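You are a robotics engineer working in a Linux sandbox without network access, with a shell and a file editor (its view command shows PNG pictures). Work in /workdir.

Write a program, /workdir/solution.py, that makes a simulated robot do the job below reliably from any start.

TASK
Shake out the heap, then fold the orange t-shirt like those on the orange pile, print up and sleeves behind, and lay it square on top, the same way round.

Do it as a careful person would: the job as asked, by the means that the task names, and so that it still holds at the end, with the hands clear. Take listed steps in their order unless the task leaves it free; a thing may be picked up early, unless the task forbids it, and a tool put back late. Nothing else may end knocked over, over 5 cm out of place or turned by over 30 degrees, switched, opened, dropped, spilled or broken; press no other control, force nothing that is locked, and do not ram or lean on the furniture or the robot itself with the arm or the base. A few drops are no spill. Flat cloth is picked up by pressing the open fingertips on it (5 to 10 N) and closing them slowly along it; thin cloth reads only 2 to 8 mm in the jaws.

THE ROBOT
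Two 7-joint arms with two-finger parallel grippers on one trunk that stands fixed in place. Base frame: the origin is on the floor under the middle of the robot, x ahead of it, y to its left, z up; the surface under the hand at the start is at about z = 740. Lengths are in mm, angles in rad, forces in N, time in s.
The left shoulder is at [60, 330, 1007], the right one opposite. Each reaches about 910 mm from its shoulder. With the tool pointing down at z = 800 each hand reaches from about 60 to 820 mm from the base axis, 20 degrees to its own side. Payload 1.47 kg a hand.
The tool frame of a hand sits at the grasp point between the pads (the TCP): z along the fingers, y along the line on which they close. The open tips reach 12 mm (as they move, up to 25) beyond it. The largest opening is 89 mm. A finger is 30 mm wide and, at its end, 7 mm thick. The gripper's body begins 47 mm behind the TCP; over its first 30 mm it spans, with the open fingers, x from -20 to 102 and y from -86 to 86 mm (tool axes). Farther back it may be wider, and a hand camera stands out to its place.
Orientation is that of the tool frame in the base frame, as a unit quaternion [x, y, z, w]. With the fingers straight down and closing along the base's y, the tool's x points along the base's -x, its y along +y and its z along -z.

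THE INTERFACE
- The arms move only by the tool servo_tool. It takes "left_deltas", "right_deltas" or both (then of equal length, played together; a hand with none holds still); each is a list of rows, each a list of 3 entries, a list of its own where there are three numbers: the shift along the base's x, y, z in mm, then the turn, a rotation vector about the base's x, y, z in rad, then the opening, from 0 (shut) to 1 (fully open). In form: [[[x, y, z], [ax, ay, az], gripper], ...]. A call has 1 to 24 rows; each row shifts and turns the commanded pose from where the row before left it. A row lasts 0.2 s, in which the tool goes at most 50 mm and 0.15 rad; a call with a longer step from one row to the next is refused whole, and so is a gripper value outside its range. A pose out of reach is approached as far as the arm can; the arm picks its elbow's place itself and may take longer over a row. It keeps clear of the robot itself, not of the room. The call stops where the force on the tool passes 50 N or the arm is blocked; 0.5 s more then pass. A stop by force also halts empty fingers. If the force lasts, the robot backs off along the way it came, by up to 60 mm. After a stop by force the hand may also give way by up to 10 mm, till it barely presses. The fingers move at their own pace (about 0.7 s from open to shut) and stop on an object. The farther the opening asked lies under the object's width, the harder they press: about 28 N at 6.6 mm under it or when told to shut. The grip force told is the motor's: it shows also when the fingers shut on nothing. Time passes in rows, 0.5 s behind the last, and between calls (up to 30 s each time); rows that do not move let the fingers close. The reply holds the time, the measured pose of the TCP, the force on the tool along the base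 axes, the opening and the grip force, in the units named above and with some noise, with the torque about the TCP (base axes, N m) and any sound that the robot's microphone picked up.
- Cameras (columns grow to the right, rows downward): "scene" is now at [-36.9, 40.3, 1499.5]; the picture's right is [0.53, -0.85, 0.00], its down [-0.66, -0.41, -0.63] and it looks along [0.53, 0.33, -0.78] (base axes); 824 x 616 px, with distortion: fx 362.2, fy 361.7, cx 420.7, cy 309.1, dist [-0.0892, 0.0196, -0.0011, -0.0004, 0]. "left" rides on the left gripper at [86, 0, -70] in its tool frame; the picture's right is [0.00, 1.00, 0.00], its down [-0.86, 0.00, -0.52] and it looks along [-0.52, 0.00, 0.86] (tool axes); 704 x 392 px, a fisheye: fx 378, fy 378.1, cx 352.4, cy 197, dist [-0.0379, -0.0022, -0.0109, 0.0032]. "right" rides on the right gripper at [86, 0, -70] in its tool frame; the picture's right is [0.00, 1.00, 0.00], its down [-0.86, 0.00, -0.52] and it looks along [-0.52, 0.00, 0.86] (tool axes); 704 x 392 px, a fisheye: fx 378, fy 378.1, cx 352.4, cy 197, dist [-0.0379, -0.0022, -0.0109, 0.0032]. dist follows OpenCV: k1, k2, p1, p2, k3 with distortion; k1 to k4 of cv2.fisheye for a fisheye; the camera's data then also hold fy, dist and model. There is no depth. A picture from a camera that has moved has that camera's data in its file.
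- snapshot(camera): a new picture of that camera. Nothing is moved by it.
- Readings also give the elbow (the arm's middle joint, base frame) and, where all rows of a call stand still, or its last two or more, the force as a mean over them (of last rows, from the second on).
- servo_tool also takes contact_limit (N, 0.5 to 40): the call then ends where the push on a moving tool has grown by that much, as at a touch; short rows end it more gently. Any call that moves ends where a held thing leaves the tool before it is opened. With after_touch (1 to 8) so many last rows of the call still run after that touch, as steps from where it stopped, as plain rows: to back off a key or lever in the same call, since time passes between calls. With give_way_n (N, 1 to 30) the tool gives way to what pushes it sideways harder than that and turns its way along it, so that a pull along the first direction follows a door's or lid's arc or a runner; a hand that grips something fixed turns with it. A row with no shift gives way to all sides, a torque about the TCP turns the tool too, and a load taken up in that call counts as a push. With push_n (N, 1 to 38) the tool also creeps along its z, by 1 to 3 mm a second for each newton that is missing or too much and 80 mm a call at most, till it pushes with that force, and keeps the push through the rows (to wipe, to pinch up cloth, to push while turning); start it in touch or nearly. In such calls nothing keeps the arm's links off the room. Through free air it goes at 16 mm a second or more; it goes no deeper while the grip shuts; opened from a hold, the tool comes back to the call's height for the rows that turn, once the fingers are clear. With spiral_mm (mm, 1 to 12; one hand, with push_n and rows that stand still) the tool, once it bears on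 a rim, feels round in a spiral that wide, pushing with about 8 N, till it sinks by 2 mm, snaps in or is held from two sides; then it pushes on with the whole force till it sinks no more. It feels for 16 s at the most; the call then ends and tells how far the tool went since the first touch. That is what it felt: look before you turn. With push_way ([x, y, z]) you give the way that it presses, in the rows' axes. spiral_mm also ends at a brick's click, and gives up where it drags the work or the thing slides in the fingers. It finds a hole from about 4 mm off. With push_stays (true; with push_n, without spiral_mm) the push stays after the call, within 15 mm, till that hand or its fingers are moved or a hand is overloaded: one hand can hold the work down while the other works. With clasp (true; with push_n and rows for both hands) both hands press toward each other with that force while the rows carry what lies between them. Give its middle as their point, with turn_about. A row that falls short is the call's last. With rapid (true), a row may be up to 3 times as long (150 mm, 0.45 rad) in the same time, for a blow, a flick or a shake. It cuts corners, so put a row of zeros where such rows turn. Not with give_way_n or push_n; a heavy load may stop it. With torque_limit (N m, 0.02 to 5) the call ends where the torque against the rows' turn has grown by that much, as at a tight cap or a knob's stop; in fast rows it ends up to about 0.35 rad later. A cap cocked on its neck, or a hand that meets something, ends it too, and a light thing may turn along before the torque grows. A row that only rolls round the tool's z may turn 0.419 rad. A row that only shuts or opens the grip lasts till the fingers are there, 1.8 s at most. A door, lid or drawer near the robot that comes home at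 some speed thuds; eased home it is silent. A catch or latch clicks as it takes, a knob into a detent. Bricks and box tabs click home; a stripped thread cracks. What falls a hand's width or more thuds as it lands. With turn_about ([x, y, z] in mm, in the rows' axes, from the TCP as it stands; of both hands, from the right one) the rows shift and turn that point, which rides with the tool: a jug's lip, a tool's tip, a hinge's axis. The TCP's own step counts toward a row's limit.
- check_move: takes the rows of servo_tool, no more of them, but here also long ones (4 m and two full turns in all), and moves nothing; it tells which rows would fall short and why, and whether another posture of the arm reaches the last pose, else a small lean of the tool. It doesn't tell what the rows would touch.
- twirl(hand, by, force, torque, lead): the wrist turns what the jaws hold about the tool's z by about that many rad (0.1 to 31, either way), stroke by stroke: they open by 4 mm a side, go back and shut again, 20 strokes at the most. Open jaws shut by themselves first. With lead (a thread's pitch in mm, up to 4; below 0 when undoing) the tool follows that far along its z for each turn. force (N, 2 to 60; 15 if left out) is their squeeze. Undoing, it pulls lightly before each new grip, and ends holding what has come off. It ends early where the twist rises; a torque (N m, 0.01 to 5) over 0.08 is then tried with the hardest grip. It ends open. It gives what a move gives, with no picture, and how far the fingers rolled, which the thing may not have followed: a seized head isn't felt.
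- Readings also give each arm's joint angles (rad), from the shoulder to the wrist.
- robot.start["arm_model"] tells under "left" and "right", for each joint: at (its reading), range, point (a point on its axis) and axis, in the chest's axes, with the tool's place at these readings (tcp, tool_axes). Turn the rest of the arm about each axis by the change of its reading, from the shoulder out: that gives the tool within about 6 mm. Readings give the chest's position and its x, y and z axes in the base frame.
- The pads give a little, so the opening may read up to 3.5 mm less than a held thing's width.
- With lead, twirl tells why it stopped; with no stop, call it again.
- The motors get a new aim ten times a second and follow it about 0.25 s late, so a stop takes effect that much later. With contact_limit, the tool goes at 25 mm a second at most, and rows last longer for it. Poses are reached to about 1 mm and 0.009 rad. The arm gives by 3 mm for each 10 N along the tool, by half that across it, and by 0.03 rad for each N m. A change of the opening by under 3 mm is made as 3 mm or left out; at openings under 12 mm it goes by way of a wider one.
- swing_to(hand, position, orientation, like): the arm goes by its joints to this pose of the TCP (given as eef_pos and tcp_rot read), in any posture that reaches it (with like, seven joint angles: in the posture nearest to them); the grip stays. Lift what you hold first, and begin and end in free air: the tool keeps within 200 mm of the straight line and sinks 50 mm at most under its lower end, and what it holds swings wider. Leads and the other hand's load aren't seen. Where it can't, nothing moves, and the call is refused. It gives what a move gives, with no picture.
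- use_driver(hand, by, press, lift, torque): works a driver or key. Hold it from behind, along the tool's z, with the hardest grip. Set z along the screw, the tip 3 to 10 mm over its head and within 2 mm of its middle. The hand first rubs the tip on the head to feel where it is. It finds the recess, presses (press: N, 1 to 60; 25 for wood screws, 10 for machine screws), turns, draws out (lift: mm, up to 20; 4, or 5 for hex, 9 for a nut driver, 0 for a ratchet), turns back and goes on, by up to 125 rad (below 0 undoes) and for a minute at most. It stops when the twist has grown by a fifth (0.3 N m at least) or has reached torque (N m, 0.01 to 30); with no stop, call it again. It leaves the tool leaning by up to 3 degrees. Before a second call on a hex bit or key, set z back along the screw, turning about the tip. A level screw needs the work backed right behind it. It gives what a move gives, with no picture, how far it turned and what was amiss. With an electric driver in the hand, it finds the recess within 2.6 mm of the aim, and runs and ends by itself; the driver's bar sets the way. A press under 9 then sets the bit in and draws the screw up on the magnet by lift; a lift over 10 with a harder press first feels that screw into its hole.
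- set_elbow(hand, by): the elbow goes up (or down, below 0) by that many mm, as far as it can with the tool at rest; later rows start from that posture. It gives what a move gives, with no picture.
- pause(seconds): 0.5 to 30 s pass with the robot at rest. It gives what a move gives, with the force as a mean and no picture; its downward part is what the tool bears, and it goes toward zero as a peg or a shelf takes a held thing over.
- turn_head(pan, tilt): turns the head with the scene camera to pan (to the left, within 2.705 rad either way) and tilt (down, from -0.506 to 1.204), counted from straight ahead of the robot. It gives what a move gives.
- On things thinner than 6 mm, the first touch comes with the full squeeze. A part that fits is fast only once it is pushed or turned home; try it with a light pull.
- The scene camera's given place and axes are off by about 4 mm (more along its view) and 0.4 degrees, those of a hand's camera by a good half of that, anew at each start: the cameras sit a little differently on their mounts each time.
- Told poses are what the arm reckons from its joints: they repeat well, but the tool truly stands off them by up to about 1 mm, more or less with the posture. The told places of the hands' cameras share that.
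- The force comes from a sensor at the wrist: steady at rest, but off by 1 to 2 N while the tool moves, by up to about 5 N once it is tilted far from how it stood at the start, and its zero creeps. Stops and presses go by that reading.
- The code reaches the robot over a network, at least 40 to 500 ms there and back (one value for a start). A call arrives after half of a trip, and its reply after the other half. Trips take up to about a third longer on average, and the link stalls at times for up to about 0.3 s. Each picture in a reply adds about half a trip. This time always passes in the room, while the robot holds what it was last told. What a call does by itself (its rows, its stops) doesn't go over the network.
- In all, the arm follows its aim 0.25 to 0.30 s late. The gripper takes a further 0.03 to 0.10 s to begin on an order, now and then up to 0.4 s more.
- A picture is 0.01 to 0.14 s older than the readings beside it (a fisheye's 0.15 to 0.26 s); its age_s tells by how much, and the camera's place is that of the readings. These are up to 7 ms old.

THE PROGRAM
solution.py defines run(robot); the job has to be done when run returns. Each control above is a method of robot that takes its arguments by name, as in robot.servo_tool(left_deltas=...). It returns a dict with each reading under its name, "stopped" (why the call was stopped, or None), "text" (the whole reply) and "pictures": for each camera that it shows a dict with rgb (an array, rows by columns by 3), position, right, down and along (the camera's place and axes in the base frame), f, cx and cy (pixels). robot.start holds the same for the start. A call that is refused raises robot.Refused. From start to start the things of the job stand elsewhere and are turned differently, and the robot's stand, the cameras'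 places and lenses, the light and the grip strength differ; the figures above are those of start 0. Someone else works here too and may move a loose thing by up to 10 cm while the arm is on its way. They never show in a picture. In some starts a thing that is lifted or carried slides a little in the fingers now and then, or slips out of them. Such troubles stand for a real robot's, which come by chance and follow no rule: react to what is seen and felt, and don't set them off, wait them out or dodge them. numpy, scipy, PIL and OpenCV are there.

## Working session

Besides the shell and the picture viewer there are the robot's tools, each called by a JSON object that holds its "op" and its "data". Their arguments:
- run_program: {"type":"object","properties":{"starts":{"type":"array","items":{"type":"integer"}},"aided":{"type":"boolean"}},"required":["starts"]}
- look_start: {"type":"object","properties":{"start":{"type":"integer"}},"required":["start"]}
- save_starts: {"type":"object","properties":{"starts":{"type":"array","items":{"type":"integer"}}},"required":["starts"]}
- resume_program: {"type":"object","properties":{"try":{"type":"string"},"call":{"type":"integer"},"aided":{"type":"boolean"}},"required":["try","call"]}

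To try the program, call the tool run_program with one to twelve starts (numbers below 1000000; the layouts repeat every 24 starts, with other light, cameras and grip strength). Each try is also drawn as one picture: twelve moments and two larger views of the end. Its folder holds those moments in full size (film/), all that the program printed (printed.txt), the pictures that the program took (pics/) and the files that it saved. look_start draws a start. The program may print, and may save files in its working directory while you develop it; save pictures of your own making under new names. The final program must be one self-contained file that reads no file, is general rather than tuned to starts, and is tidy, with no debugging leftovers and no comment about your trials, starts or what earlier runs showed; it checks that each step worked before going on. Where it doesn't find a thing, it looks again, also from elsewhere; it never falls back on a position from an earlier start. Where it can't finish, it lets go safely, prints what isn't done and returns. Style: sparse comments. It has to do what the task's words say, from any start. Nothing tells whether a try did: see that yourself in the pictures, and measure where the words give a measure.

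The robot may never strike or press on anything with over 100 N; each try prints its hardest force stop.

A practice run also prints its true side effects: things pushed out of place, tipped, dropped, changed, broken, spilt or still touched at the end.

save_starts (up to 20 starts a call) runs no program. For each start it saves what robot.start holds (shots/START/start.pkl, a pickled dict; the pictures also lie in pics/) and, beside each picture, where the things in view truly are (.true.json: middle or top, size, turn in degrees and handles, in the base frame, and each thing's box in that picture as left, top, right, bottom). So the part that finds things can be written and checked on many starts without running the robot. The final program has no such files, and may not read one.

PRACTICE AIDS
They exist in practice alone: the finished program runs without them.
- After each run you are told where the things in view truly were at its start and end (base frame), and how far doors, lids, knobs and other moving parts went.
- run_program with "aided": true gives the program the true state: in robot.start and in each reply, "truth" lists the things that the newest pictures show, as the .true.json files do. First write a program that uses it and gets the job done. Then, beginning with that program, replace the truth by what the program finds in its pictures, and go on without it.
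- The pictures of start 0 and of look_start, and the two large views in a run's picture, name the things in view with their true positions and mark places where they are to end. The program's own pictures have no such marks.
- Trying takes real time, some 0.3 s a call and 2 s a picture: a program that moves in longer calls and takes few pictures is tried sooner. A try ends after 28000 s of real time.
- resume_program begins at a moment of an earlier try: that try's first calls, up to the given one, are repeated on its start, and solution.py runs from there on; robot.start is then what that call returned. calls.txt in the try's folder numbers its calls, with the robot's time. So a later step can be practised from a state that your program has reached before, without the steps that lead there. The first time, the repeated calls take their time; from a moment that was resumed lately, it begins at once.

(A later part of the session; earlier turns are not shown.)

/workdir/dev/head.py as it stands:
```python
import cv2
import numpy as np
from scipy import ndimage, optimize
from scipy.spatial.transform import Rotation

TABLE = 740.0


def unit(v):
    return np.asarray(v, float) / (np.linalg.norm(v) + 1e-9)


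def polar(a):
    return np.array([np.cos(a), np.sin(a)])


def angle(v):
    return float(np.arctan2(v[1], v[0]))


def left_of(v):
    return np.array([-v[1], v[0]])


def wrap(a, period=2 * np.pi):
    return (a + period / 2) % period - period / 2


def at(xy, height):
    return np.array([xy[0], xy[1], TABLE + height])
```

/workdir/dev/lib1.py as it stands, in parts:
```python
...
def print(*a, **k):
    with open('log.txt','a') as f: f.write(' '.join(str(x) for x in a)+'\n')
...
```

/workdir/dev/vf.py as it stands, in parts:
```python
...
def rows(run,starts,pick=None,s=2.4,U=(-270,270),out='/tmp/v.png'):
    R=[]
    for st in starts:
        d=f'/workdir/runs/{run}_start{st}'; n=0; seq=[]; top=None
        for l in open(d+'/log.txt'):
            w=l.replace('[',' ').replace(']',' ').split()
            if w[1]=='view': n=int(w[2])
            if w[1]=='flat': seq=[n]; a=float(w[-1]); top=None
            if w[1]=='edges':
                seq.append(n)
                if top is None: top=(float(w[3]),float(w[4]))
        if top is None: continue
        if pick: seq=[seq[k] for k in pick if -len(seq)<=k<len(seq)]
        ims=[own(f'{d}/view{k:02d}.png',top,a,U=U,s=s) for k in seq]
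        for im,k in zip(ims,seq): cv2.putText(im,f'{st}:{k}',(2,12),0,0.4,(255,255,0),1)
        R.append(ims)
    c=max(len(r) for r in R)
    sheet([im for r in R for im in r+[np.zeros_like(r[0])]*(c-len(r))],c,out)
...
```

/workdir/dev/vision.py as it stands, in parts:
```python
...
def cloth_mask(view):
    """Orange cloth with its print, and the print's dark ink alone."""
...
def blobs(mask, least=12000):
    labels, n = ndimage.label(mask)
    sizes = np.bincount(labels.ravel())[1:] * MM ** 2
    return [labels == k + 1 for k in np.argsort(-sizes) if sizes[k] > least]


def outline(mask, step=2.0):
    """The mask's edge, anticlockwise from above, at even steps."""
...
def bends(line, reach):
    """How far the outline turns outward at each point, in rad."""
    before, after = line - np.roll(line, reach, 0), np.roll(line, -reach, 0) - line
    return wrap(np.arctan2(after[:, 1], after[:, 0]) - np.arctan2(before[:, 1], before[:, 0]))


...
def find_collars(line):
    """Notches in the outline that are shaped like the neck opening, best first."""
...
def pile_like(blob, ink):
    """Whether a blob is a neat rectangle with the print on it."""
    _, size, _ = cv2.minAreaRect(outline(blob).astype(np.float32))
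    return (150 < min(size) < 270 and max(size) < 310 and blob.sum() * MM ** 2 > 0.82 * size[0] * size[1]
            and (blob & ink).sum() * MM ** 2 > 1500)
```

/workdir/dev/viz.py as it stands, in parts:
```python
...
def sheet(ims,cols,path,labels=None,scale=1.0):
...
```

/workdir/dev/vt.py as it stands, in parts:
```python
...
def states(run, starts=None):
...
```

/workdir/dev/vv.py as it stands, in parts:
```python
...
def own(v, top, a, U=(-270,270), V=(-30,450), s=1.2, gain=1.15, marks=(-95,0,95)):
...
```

View /tmp/v.png

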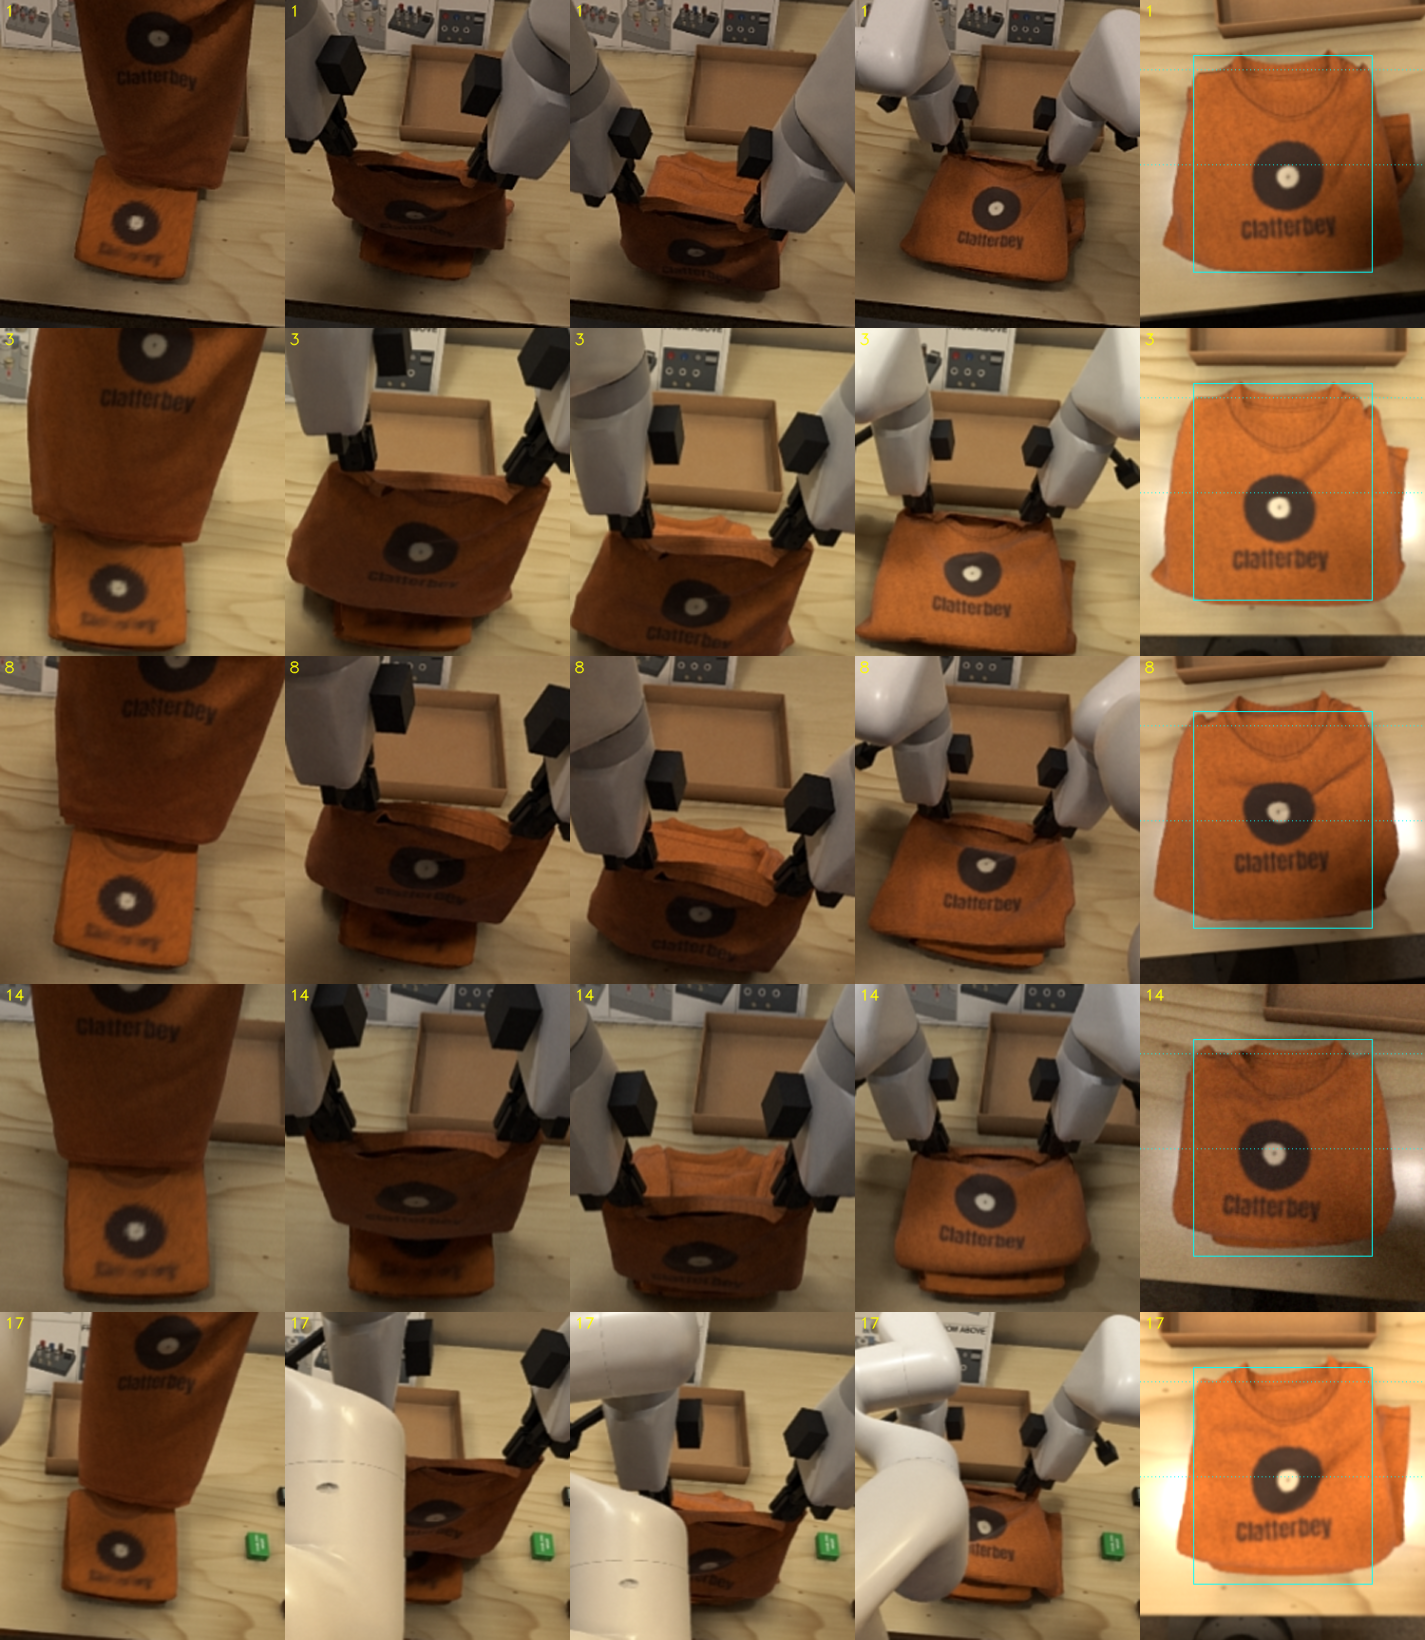

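```bash
cd /workdir/dev; python3 vt.py 013 0,16,23,19,5 hang,diagonal,shoulders 7 0.68; for s in 0 16 23 19 5; do echo == $s; grep -E "collar|face|TROUBLE|view|diagonal [0-9]" /workdir/runs/013_start$s/log.txt | cut -d' ' -f2- | tr '\n' ';' | cut -c1-900; echo; done; grep -E "pinch|TROU" /workdir/runs/013_start{9,3,5,14}/log.txt | tail -40 | cut -d/ -f4- | cut -c1-90 | grep -E "^013_start9|\] \[" | tail -22
```

```text
== 0
view 1;view 2;view 3;diagonal 417;view 4;collar 104 12.8 0.416 [[0.453 96] [0.426 96]];face 0.042 3411;view 5;diagonal 423;view 6;view 7;collar 87.4 12.8 0.76 [[0.437 96] [0.289 80]];diagonal 435;view 8;collar 105 12.5 0.698 [[0.447 96] [0.395 96]];face 0.0592 3143;view 9;diagonal 433;view 10;

== 16
view 1;view 2;view 3;diagonal 426;view 4;collar 102 12.7 0.395 [[0.436 96] [0.378 96]];face 0.0449 3384;view 5;collar 95.8 10.3 0.595 [[0.407 96] [0.374 96]];diagonal 421;view 6;view 7;diagonal 454;view 8;collar 105 12.5 0.435 [[0.388 96] [0.363 96]];face 0.0769 3382;view 9;TROUBLE the cloth is out of reach;view 10;

== 23
view 1;view 2;view 3;diagonal 442;view 4;collar 103 8.89 0.597 [[0.41 96] [0.439 96]];face 0.0782 3332;view 5;diagonal 422;view 6;view 7;diagonal 386;view 8;collar 105 9.65 0.913 [[0.468 96] [0.428 96]];face 0.021 2200;view 9;collar 105 11.5 0.559 [[0.491 96] [0.465 96]];face 0.0717 3292;face 0.0717 3292;view 10;

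== 19
view 1;view 2;collar 76.2 10.8 1.49 [[0.099 60] [0.135 96]];view 3;collar 103 11.2 0.603 [[0.431 96] [0.443 96]];TROUBLE the cloth is out of reach;view 4;collar 103 11.1 0.543 [[0.44 96] [0.469 96]];view 5;collar 90.6 12.2 1.61 [[1.23 0] [0.389 96]];TROUBLE the cloth is out of reach;view 6;collar 90.1 12.2 1.86 [[1.22 0] [0.388 96]];view 7;collar 74.3 15.6 0.858 [[0.024 0] [-0.0491 0]];TROUBLE the cloth is out of reach;view 8;collar 73.1 15.3 1.58 [[0.0481 0] [-0.0881 0]];view 9;diagonal 449;view 10;

== 5
view 1;view 2;collar 78.2 14.8 2.12 [[0.114 64] [0.192 96]];view 3;collar 100 12.7 0.812 [[0.44 96] [0.453 96]];TROUBLE the cloth is out of reach;view 4;collar 103 12.2 1.03 [[0.422 96] [0.463 96]];view 5;collar 91 13.4 1.56 [[0.425 96] [-0.173 0]];collar 86.3 13.9 2.27 [[-0.0292 0] [0.178 96]];diagonal 438;view 6;collar 106 13.3 0.609 [[0.416 96] [0.447 96]];face 0.0431 693;view 7;diagonal 442;view 8;collar 107 12.8 0.449 [[0.446 96] [0.411 96]];face 0.00523 0;view 9;collar 107 12.3 0.702 [[0.478 96] [0.431 96]];face 0.00514 0;view 10;view 11;view 12;view 13;view 14;view 15;

013_start9/log.txt:76/599 pinch [[5.7 3.1 3.1] [5.7 3.5 3]]
013_start9/log.txt:98/739 pinch [[3.1 28.4 2.9]]
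013_start9/log.txt:112/804 pinch [[6.7 2.8 3.4]]
013_start9/log.txt:136/913 pinch [[3.1 28 2.8]]
013_start9/log.txt:149/977 pinch [[4.4 4.7 3.5]]
013_start9/log.txt:173/1080 pinch [[0 22.4 -0.0735] [2.3 28.2 0.127]]
013_start9/log.txt:179/1130 pinch [[0 23.2 0.927]]
013_start9/log.txt:185/1182 pinch [[0 22.9 0.927]]
013_start9/log.txt:187/1197 TROUBLE the pinch is empty
013_start3/log.txt:60/479 pinch [[2.4 27.9 2.9] [2.7 27.8 2.62]]
013_start3/log.txt:81/619 pinch [[3.1 27.8 3] [3.1 28.1 2.6]]
013_start3/log.txt:170/1070 pinch [[0 22.8 0.827] [2 27.9 0.0265]]
013_start3/log.txt:178/1124 pinch [[3.1 7.1 2.63] [4.8 6.2 0.927]]
013_start5/log.txt:82/605 pinch [[3.6 22.6 4.3] [4.4 6.9 2.09]]
013_start5/log.txt:124/887 pinch [[3.2 23 2.7] [3.6 22.6 0.519]]
013_start5/log.txt:144/1005 pinch [[3.2 23 2.5] [3.6 23 0.822]]
013_start5/log.txt:236/1385 pinch [[2 22.7 0.727] [1.6 23 -0.173]]
013_start5/log.txt:244/1421 pinch [[5.2 3.7 0.927] [4.4 10.6 -0.673]]
013_start14/log.txt:52/431 pinch [[2.9 20.7 2.9] [3.1 20.8 2.22]]
013_start14/log.txt:73/578 pinch [[3.6 21 2.8] [3.1 20.7 2.19]]
013_start14/log.txt:157/1009 pinch [[0 17 0.527] [4.4 3.6 1.95]]
```

View /tmp/v.png

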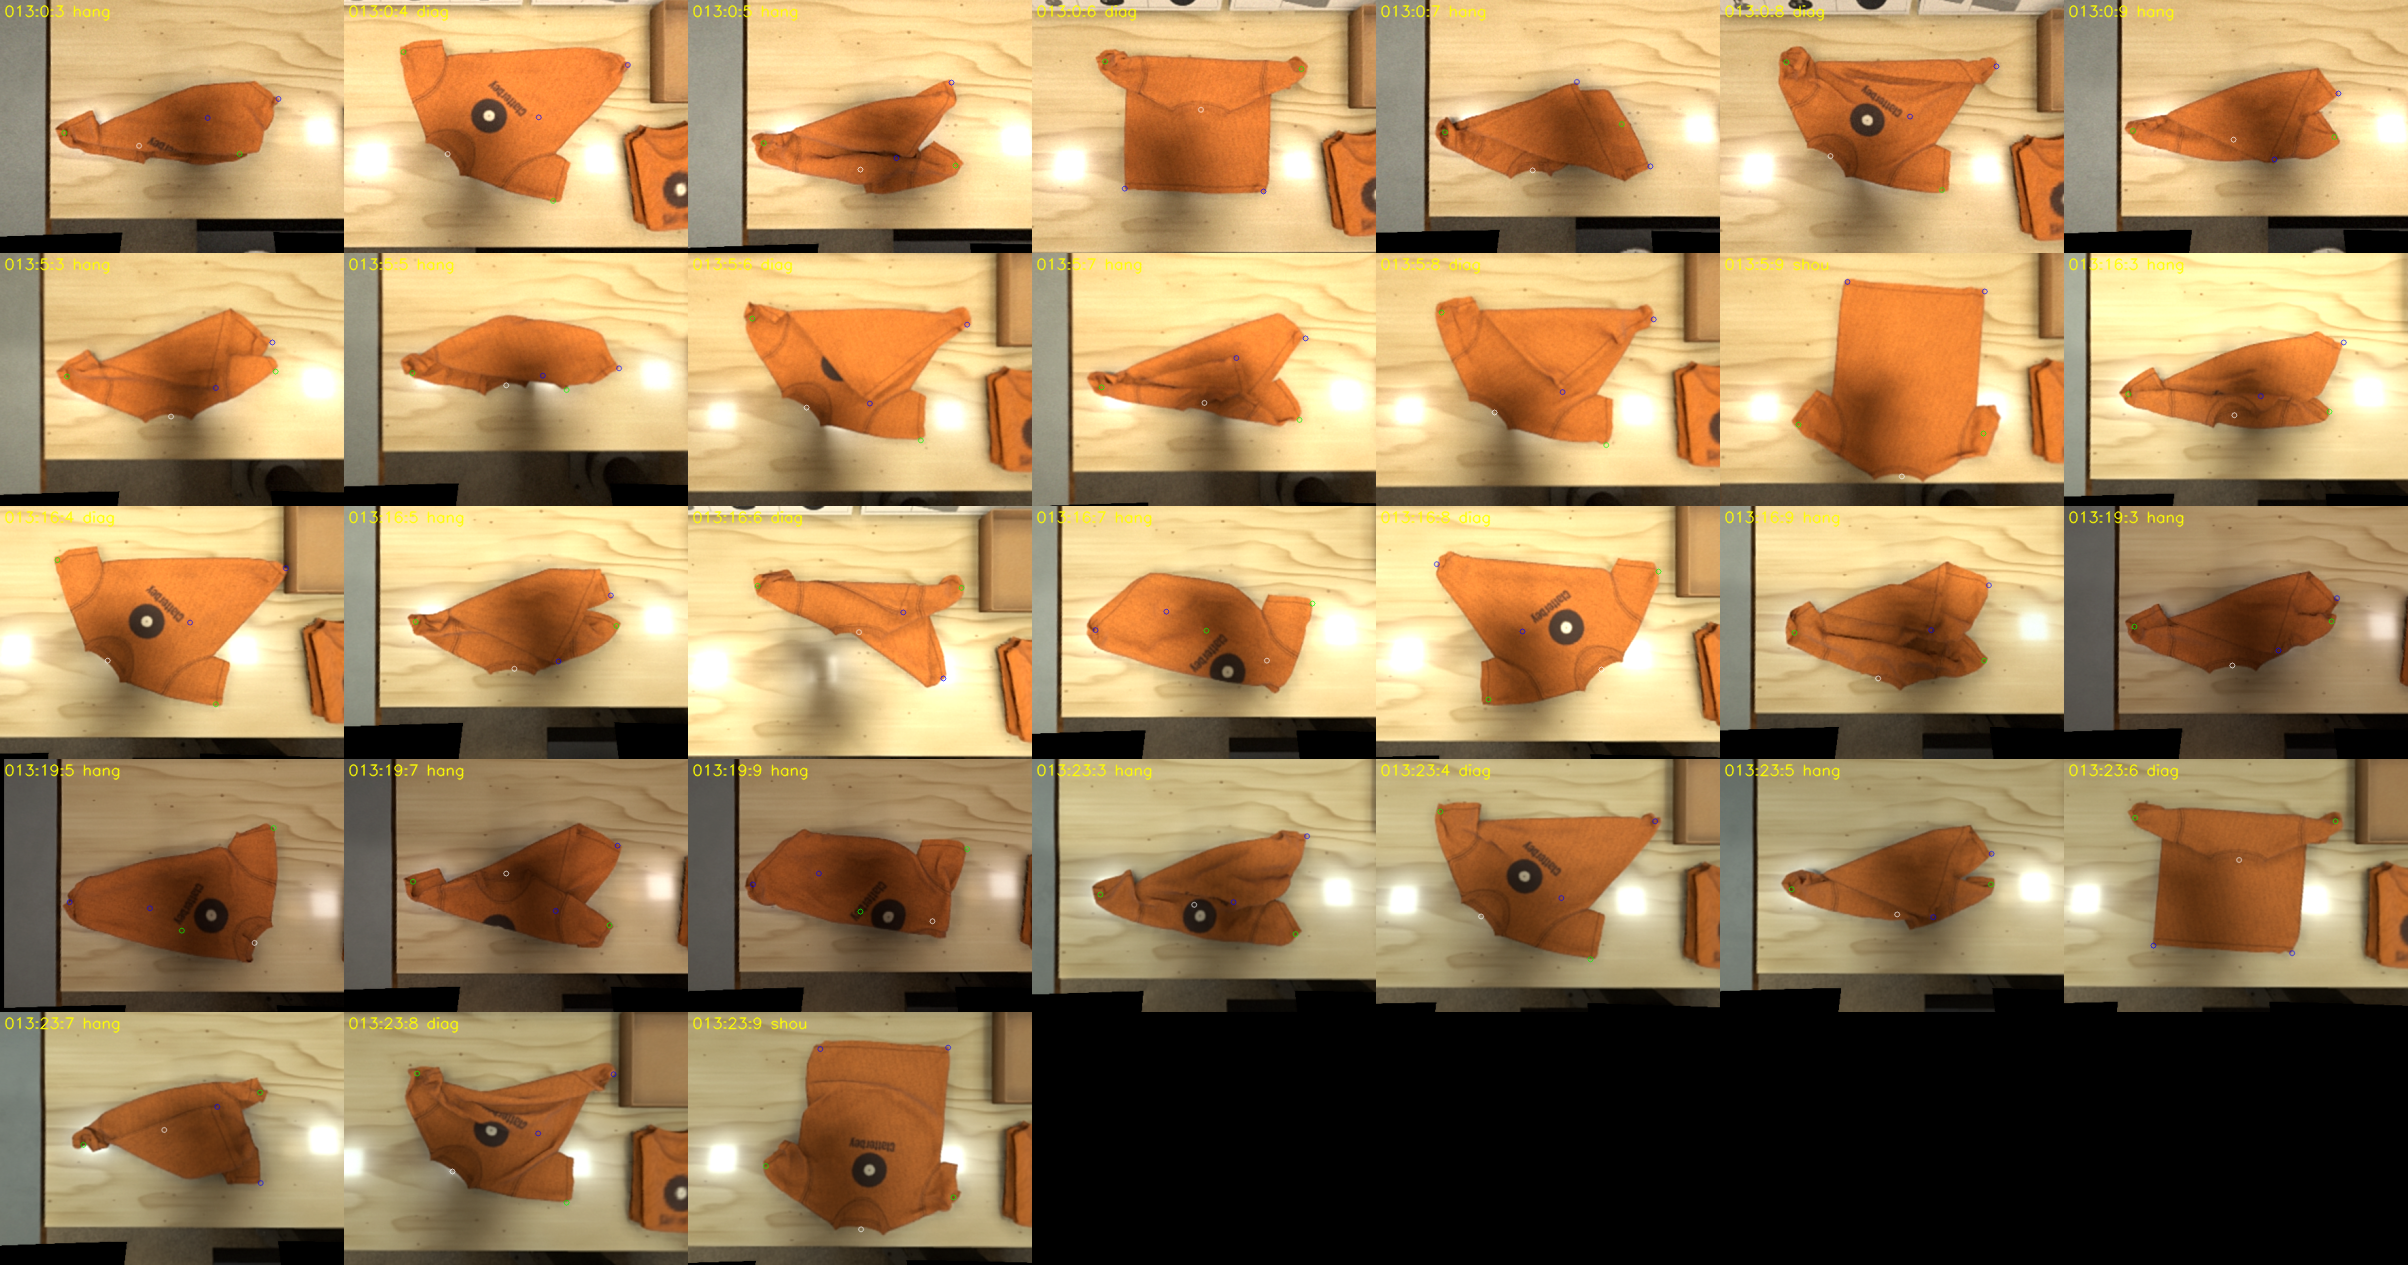

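```bash
cd /workdir/dev; cat > t_hem.py <<'E'
from vt import *
import pickle
S=[s for r in ('008','012','013') for s in states(r) if s['tag']=='hang']
for s in S:
    v=np.array(Image.open(s['file'])).astype(np.float32)
    cloth,ink=cloth_mask(v)
    b=[x for x in blobs(cloth) if not pile_like(x,ink)][0]; line=outline(b)
    held=line[np.argmax(line[:,1])]
    far=np.argmax(np.linalg.norm(line-held,axis=1)); near=np.argmax(np.linalg.norm(line-line[far],axis=1))
    axis=unit(line[far]-line[near]); F=np.array([axis,left_of(axis)])
    along,aside=F@(line-line[near]).T
    sides=np.sign(wrap(near-np.arange(len(line)),len(line)))
    bend=bends(line,9)
    notch=[bend[(along>45)&(along<150)&(sides==k)].min() for k in (1,-1)]
    w=lambda k,a,b: (k*aside[(along>a)&(along<b)]).max()
    flare=[w(k,370,430)-w(k,170,230) for k in (1,-1)]
    col=[c for c in find_collars(line) if c['error']<1.3 and c['width']>80]
    cs=np.sign((F@(col[0]['middle']-line[near]))[1]) if col else 0
    d=np.linalg.norm(s['corners'][:,:2]-line[near],axis=1); k=np.argmin(d)
    tn=(F@(s['neck'][:2]-line[near]))[1]; hem=s['corners'][:2,:2]; h=hem[np.argmax(hem@axis)]
    print(s['run'],s['start'],s['n'],'held','sleeve' if k>1 else 'hem   ',int(d[k]),'hemside',int((F@(h-line[near]))[1]-tn),'notch',np.round(notch,2),'flare',np.round(flare),'collar',cs,'w100',int(w(1,90,110)+w(-1,90,110)),'w150',int(w(1,140,160)+w(-1,140,160)))
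E
python3 t_hem.py; grep -h swing /workdir/runs/013_*/log.txt | wc -l; for s in 5 19 16; do t=$(grep TROUBLE /workdir/runs/013_start$s/log.txt | head -1| cut -d/ -f1); awk -v t=$t '$1>t-7 && $1<t+0.6' /workdir/runs/013_start$s/calls.log | cut -c1-250; echo; done
```

```text
008 3 3 held sleeve 22 hemside 115 notch [-1.18 -0.07] flare [ 49. -30.] collar -1.0 w100 96 w150 130
008 8 3 held sleeve 34 hemside 125 notch [-1.04 -0.16] flare [ 31. -26.] collar -1.0 w100 112 w150 153
008 12 3 held sleeve 17 hemside 108 notch [-1.24 -0.1 ] flare [-8. 25.] collar 0 w100 109 w150 143
008 15 3 held sleeve 15 hemside 122 notch [-1.48 -0.13] flare [11. 36.] collar 0 w100 99 w150 146
012 0 3 held sleeve 10 hemside 89 notch [-0.89 -0.2 ] flare [ 12. -17.] collar 0 w100 94 w150 124
012 0 5 held hem    24 hemside 25 notch [-0.04 -0.08] flare [ 15. -15.] collar 0 w100 83 w150 98
012 0 7 held sleeve 132 hemside -15 notch [-0.21 -0.31] flare [-20.   7.] collar 0 w100 145 w150 155
012 1 3 held sleeve 20 hemside 143 notch [-1.05 -0.33] flare [ 51. -15.] collar 0 w100 84 w150 114
012 1 5 held hem    16 hemside -112 notch [-0.24 -0.08] flare [ 44. -50.] collar 0 w100 106 w150 136
012 1 7 held sleeve 11 hemside 66 notch [-0.15 -0.66] flare [ 24. -20.] collar -1.0 w100 114 w150 174
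012 2 3 held sleeve 20 hemside 68 notch [-1.16 -0.08] flare [30. 42.] collar 0 w100 80 w150 105
012 4 3 held sleeve 26 hemside 139 notch [-1.   -0.24] flare [ 10. -19.] collar -1.0 w100 120 w150 163
012 5 3 held sleeve 30 hemside 106 notch [-1.03 -0.16] flare [ 45. -23.] collar -1.0 w100 98 w150 130
012 5 5 held hem    25 hemside -146 notch [-0.07 -0.03] flare [ -1. -52.] collar 0 w100 148 w150 172
012 5 7 held sleeve 24 hemside -90 notch [-0.14 -1.18] flare [33. 46.] collar 0 w100 81 w150 111
012 6 3 held sleeve 26 hemside 71 notch [-1.   -0.07] flare [15. 40.] collar 0 w100 106 w150 141
012 7 3 held sleeve 13 hemside 69 notch [-1.23 -0.13] flare [35. 13.] collar 0 w100 90 w150 120
012 10 3 held sleeve 9 hemside 145 notch [-1.16 -0.11] flare [ 55. -38.] collar -1.0 w100 94 w150 131
012 10 5 held hem    23 hemside 144 notch [-0.25 -0.07] flare [-2. 22.] collar 0 w100 112 w150 145
012 10 7 held sleeve 4 hemside 118 notch [-0.23 -0.5 ] flare [-15. -65.] collar -1.0 w100 138 w150 181
012 11 3 held sleeve 23 hemside 86 notch [-1.18 -0.17] flare [40.  6.] collar 0 w100 76 w150 104
012 13 3 held sleeve 18 hemside 88 notch [-1.07 -0.12] flare [54.  1.] collar 0 w100 82 w150 106
012 18 3 held sleeve 20 hemside 110 notch [-1.18 -0.11] flare [ 37. -17.] collar 0 w100 94 w150 117
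012 23 3 held sleeve 13 hemside 129 notch [-1.68 -0.17] flare [-40.   3.] collar -1.0 w100 126 w150 196
012 23 5 held sleeve 27 hemside 152 notch [-1.09 -0.06] flare [ 37. -42.] collar -1.0 w100 101 w150 143
012 23 7 held sleeve 16 hemside -16 notch [-0.25 -0.32] flare [-12.  30.] collar 0 w100 87 w150 121
013 0 3 held sleeve 18 hemside 62 notch [-1.29 -0.38] flare [18. 22.] collar 0 w100 76 w150 105
013 0 5 held sleeve 26 hemside 214 notch [-0.31 -0.19] flare [78. -8.] collar 0 w100 101 w150 129
013 0 7 held sleeve 19 hemside 47 notch [-0.34 -0.12] flare [ 14. -34.] collar -1.0 w100 115 w150 151
013 0 9 held sleeve 17 hemside 61 notch [-0.39 -0.16] flare [16. 22.] collar 0 w100 92 w150 125
013 1 3 held sleeve 18 hemside 132 notch [-1.21 -0.19] flare [ 56. -34.] collar -1.0 w100 82 w150 121
013 3 3 held sleeve 23 hemside 111 notch [-1.01 -0.13] flare [54. -6.] collar 0 w100 84 w150 111
013 5 3 held sleeve 21 hemside 155 notch [-0.98 -0.17] flare [ 56. -42.] collar -1.0 w100 99 w150 140
013 5 5 held sleeve 33 hemside 43 notch [-0.61 -0.17] flare [-18. -24.] collar 0 w100 104 w150 137
013 5 7 held sleeve 36 hemside 96 notch [-0.46 -0.08] flare [28. 70.] collar 0 w100 87 w150 114
013 8 3 held sleeve 11 hemside 61 notch [-1.02 -0.11] flare [39. 17.] collar 0 w100 79 w150 107
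013 9 3 held sleeve 25 hemside 94 notch [-1.17 -0.08] flare [30.  2.] collar 0 w100 82 w150 111
013 10 3 held sleeve 8 hemside 117 notch [-1.18 -0.13] flare [63. -5.] collar 0 w100 90 w150 119
013 14 3 held sleeve 11 hemside 82 notch [-1.07 -0.38] flare [16. 11.] collar 0 w100 101 w150 136
013 16 3 held sleeve 15 hemside 104 notch [-1.22 -0.19] flare [ 5. 33.] collar 0 w100 88 w150 121
013 16 5 held sleeve 16 hemside 167 notch [-0.23 -0.11] flare [ 30. -42.] collar -1.0 w100 113 w150 158
013 16 7 held hem    17 hemside 134 notch [-0.07 -0.08] flare [-79.  57.] collar 0 w100 172 w150 210
013 16 9 held sleeve 24 hemside 130 notch [-1.19 -0.11] flare [13.  7.] collar 0 w100 135 w150 175
013 17 3 held sleeve 23 hemside 145 notch [-1.12 -0.18] flare [ 56. -48.] collar -1.0 w100 91 w150 127
013 19 3 held sleeve 20 hemside 125 notch [-1.11 -0.13] flare [ 34. -39.] collar -1.0 w100 95 w150 131
013 19 5 held hem    14 hemside 150 notch [-0.16 -0.1 ] flare [-14.  17.] collar 0 w100 156 w150 188
013 19 7 held sleeve 25 hemside 9 notch [-1.33 -0.07] flare [40. 65.] collar 0 w100 85 w150 113
013 19 9 held hem    15 hemside 146 notch [-0.26 -0.57] flare [-55.  58.] collar 0 w100 162 w150 200
013 23 3 held sleeve 12 hemside 78 notch [-1.63 -0.22] flare [ 0. 52.] collar 0 w100 127 w150 139
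013 23 5 held sleeve 23 hemside 131 notch [-0.64 -0.07] flare [ 46. -10.] collar 0 w100 89 w150 120
013 23 7 held sleeve 20 hemside -168 notch [-0.24 -0.87] flare [-23.  47.] collar 0 w100 95 w150 147
9
43.0 368 | l [536 681 775] q [-0.5, 0.7, -0.1, 1.7, 0.1, 0.8, -0.7] F [0.1, 0.1, 0.1] w 3.2 g 23.2 | r [ 300 -250 1050] q [0.3, -0.8, 0.0, 2.4, 0.0, 1.5, -0.3] F [0.0, 0.0, -0.1] w 40.4 g 0.0 
45.0 380 | l [535 701 855] q [-0.5, 0.6, -0.1, 1.6, 0.1, 1.0, -0.7] F [0.1, -0.3, -0.4] w 35.2 g 0.0 | r [ 300 -250 1050] q [0.3, -0.8, 0.0, 2.4, 0.0, 1.5, -0.3] F [0.1, 0.1, -0.1] w 40.4 g 0.1 
47.0 385 | l [ 518  400 1195] q [-0.3, -0.4, 0.1, 2.0, 0.2, 1.0, -0.3] F [0.2, 0.2, 0.0] w 88.8 g 0.0 | r [ 300 -250 1050] q [0.3, -0.8, 0.0, 2.5, 0.0, 1.5, -0.3] F [0.0, 0.0, -0.1] w 40.4 g 0.0 
48.5 388 | l [ 480  402 1217] q [-0.3, -0.2, 0.1, 1.6, 0.1, 1.6, -0.2] F [-0.1, 0.0, -0.3] w 88.8 g 0.0 | r [ 300 -250 1050] q [0.3, -0.8, 0.0, 2.4, 0.0, 1.5, -0.3] F [0.1, 0.0, 0.0] w 40.4 g 0.1 

41.5 384 | l [433 802 772] q [-0.6, 0.7, -0.3, 1.7, 0.3, 0.8, -1.1] F [-0.7, -0.6, 0.5] w 3.2 g 27.7 | r [ 300 -250 1050] q [0.1, -0.8, 0.2, 2.4, 0.1, 1.5, -0.4] F [0.3, 0.3, 0.1] w 39.5 g 0.1 
43.4 397 | l [432 822 853] q [-0.6, 0.6, -0.4, 1.5, 0.2, 1.0, -1.1] F [-0.4, -0.4, -0.1] w 35.1 g 0.0 | r [ 300 -250 1050] q [0.1, -0.8, 0.2, 2.4, 0.1, 1.5, -0.4] F [0.2, 0.3, -0.1] w 39.5 g 0.1 
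45.3 401 | l [ 454  524 1195] q [-0.4, -0.5, -0.1, 2.0, 0.2, 1.1, -0.6] F [-0.2, -0.3, 0.1] w 88.7 g 0.1 | r [ 300 -250 1050] q [0.1, -0.8, 0.2, 2.5, 0.1, 1.5, -0.4] F [0.0, 0.1, 0.2] w 39.5 g 0.0 
46.6 404 | l [ 415  524 1217] q [-0.4, -0.3, -0.1, 1.6, 0.1, 1.6, -0.5] F [-0.4, -0.5, 0.3] w 88.7 g 0.0 | r [ 300 -249 1050] q [0.1, -0.8, 0.2, 2.4, 0.1, 1.5, -0.4] F [0.1, 0.0, 0.4] w 39.5 g 0.0 

183.6 1234 | l [431 755 774] q [-0.9, 0.6, 0.1, 1.8, -0.1, 0.7, -0.8] F [-0.2, -0.4, 0.0] w 4.0 g 17.3 | r [ 300 -250 1050] q [0.2, -0.8, 0.1, 2.4, 0.1, 1.5, -0.4] F [0.5, 0.0, 0.0] w 38.9 g 0.1 
185.6 1246 | l [430 774 853] q [-0.9, 0.5, 0.1, 1.7, -0.0, 0.9, -0.9] F [0.0, 0.3, -1.0] w 35.3 g 0.0 | r [ 300 -250 1050] q [0.2, -0.8, 0.1, 2.4, 0.1, 1.5, -0.4] F [0.8, 0.2, 0.2] w 38.9 g 0.1 
187.8 1249 | l [ 451  483 1196] q [-0.8, -0.6, 0.2, 2.1, 0.5, 1.2, -0.7] F [0.4, 0.1, -0.8] w 88.7 g 0.1 | r [ 300 -250 1051] q [0.2, -0.8, 0.1, 2.4, 0.1, 1.5, -0.4] F [1.1, 0.0, -0.1] w 38.9 g 0.0 
189.4 1252 | l [ 412  483 1216] q [-0.9, -0.4, 0.3, 1.7, 0.2, 1.7, -0.6] F [-0.1, 0.6, -0.8] w 88.7 g 0.0 | r [ 300 -250 1049] q [0.2, -0.8, 0.1, 2.5, 0.1, 1.5, -0.4] F [0.8, -0.3, -0.4] w 38.9 g 0.0 
```

```bash
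cd /workdir/dev; python3 - <<'E'
from vv import *
ims=[];lab=[]
for st in (1,9,17,10,14,3):
    d=f'/workdir/runs/013_start{st}'
    for l in open(d+'/log.txt'):
        w=l.replace('[',' ').replace(']',' ').split()
        if w[1]=='view': n=int(w[2])
        if w[1]=='flat': a=float(w[-1])
        if w[1]=='edges': top=(float(w[3]),float(w[4])); k=n
    v=np.array(Image.open(f'{d}/view{k:02d}.png')).astype(np.float32)
    im=own(v,top,a,U=(-125,125),V=(-15,445),s=0.8,gain=1,marks=()).astype(np.float32)
    g=im[...,0]+im[...,1]; g=g/cv2.GaussianBlur(g,(0,0),18)
    ims.append(np.repeat(np.clip(128+(g-1)*420,0,255).astype(np.uint8)[...,None],3,2)); lab.append(str(st))
sheet(ims,6,'/tmp/v.png',lab,1)
E
```

```text
(no output)
```

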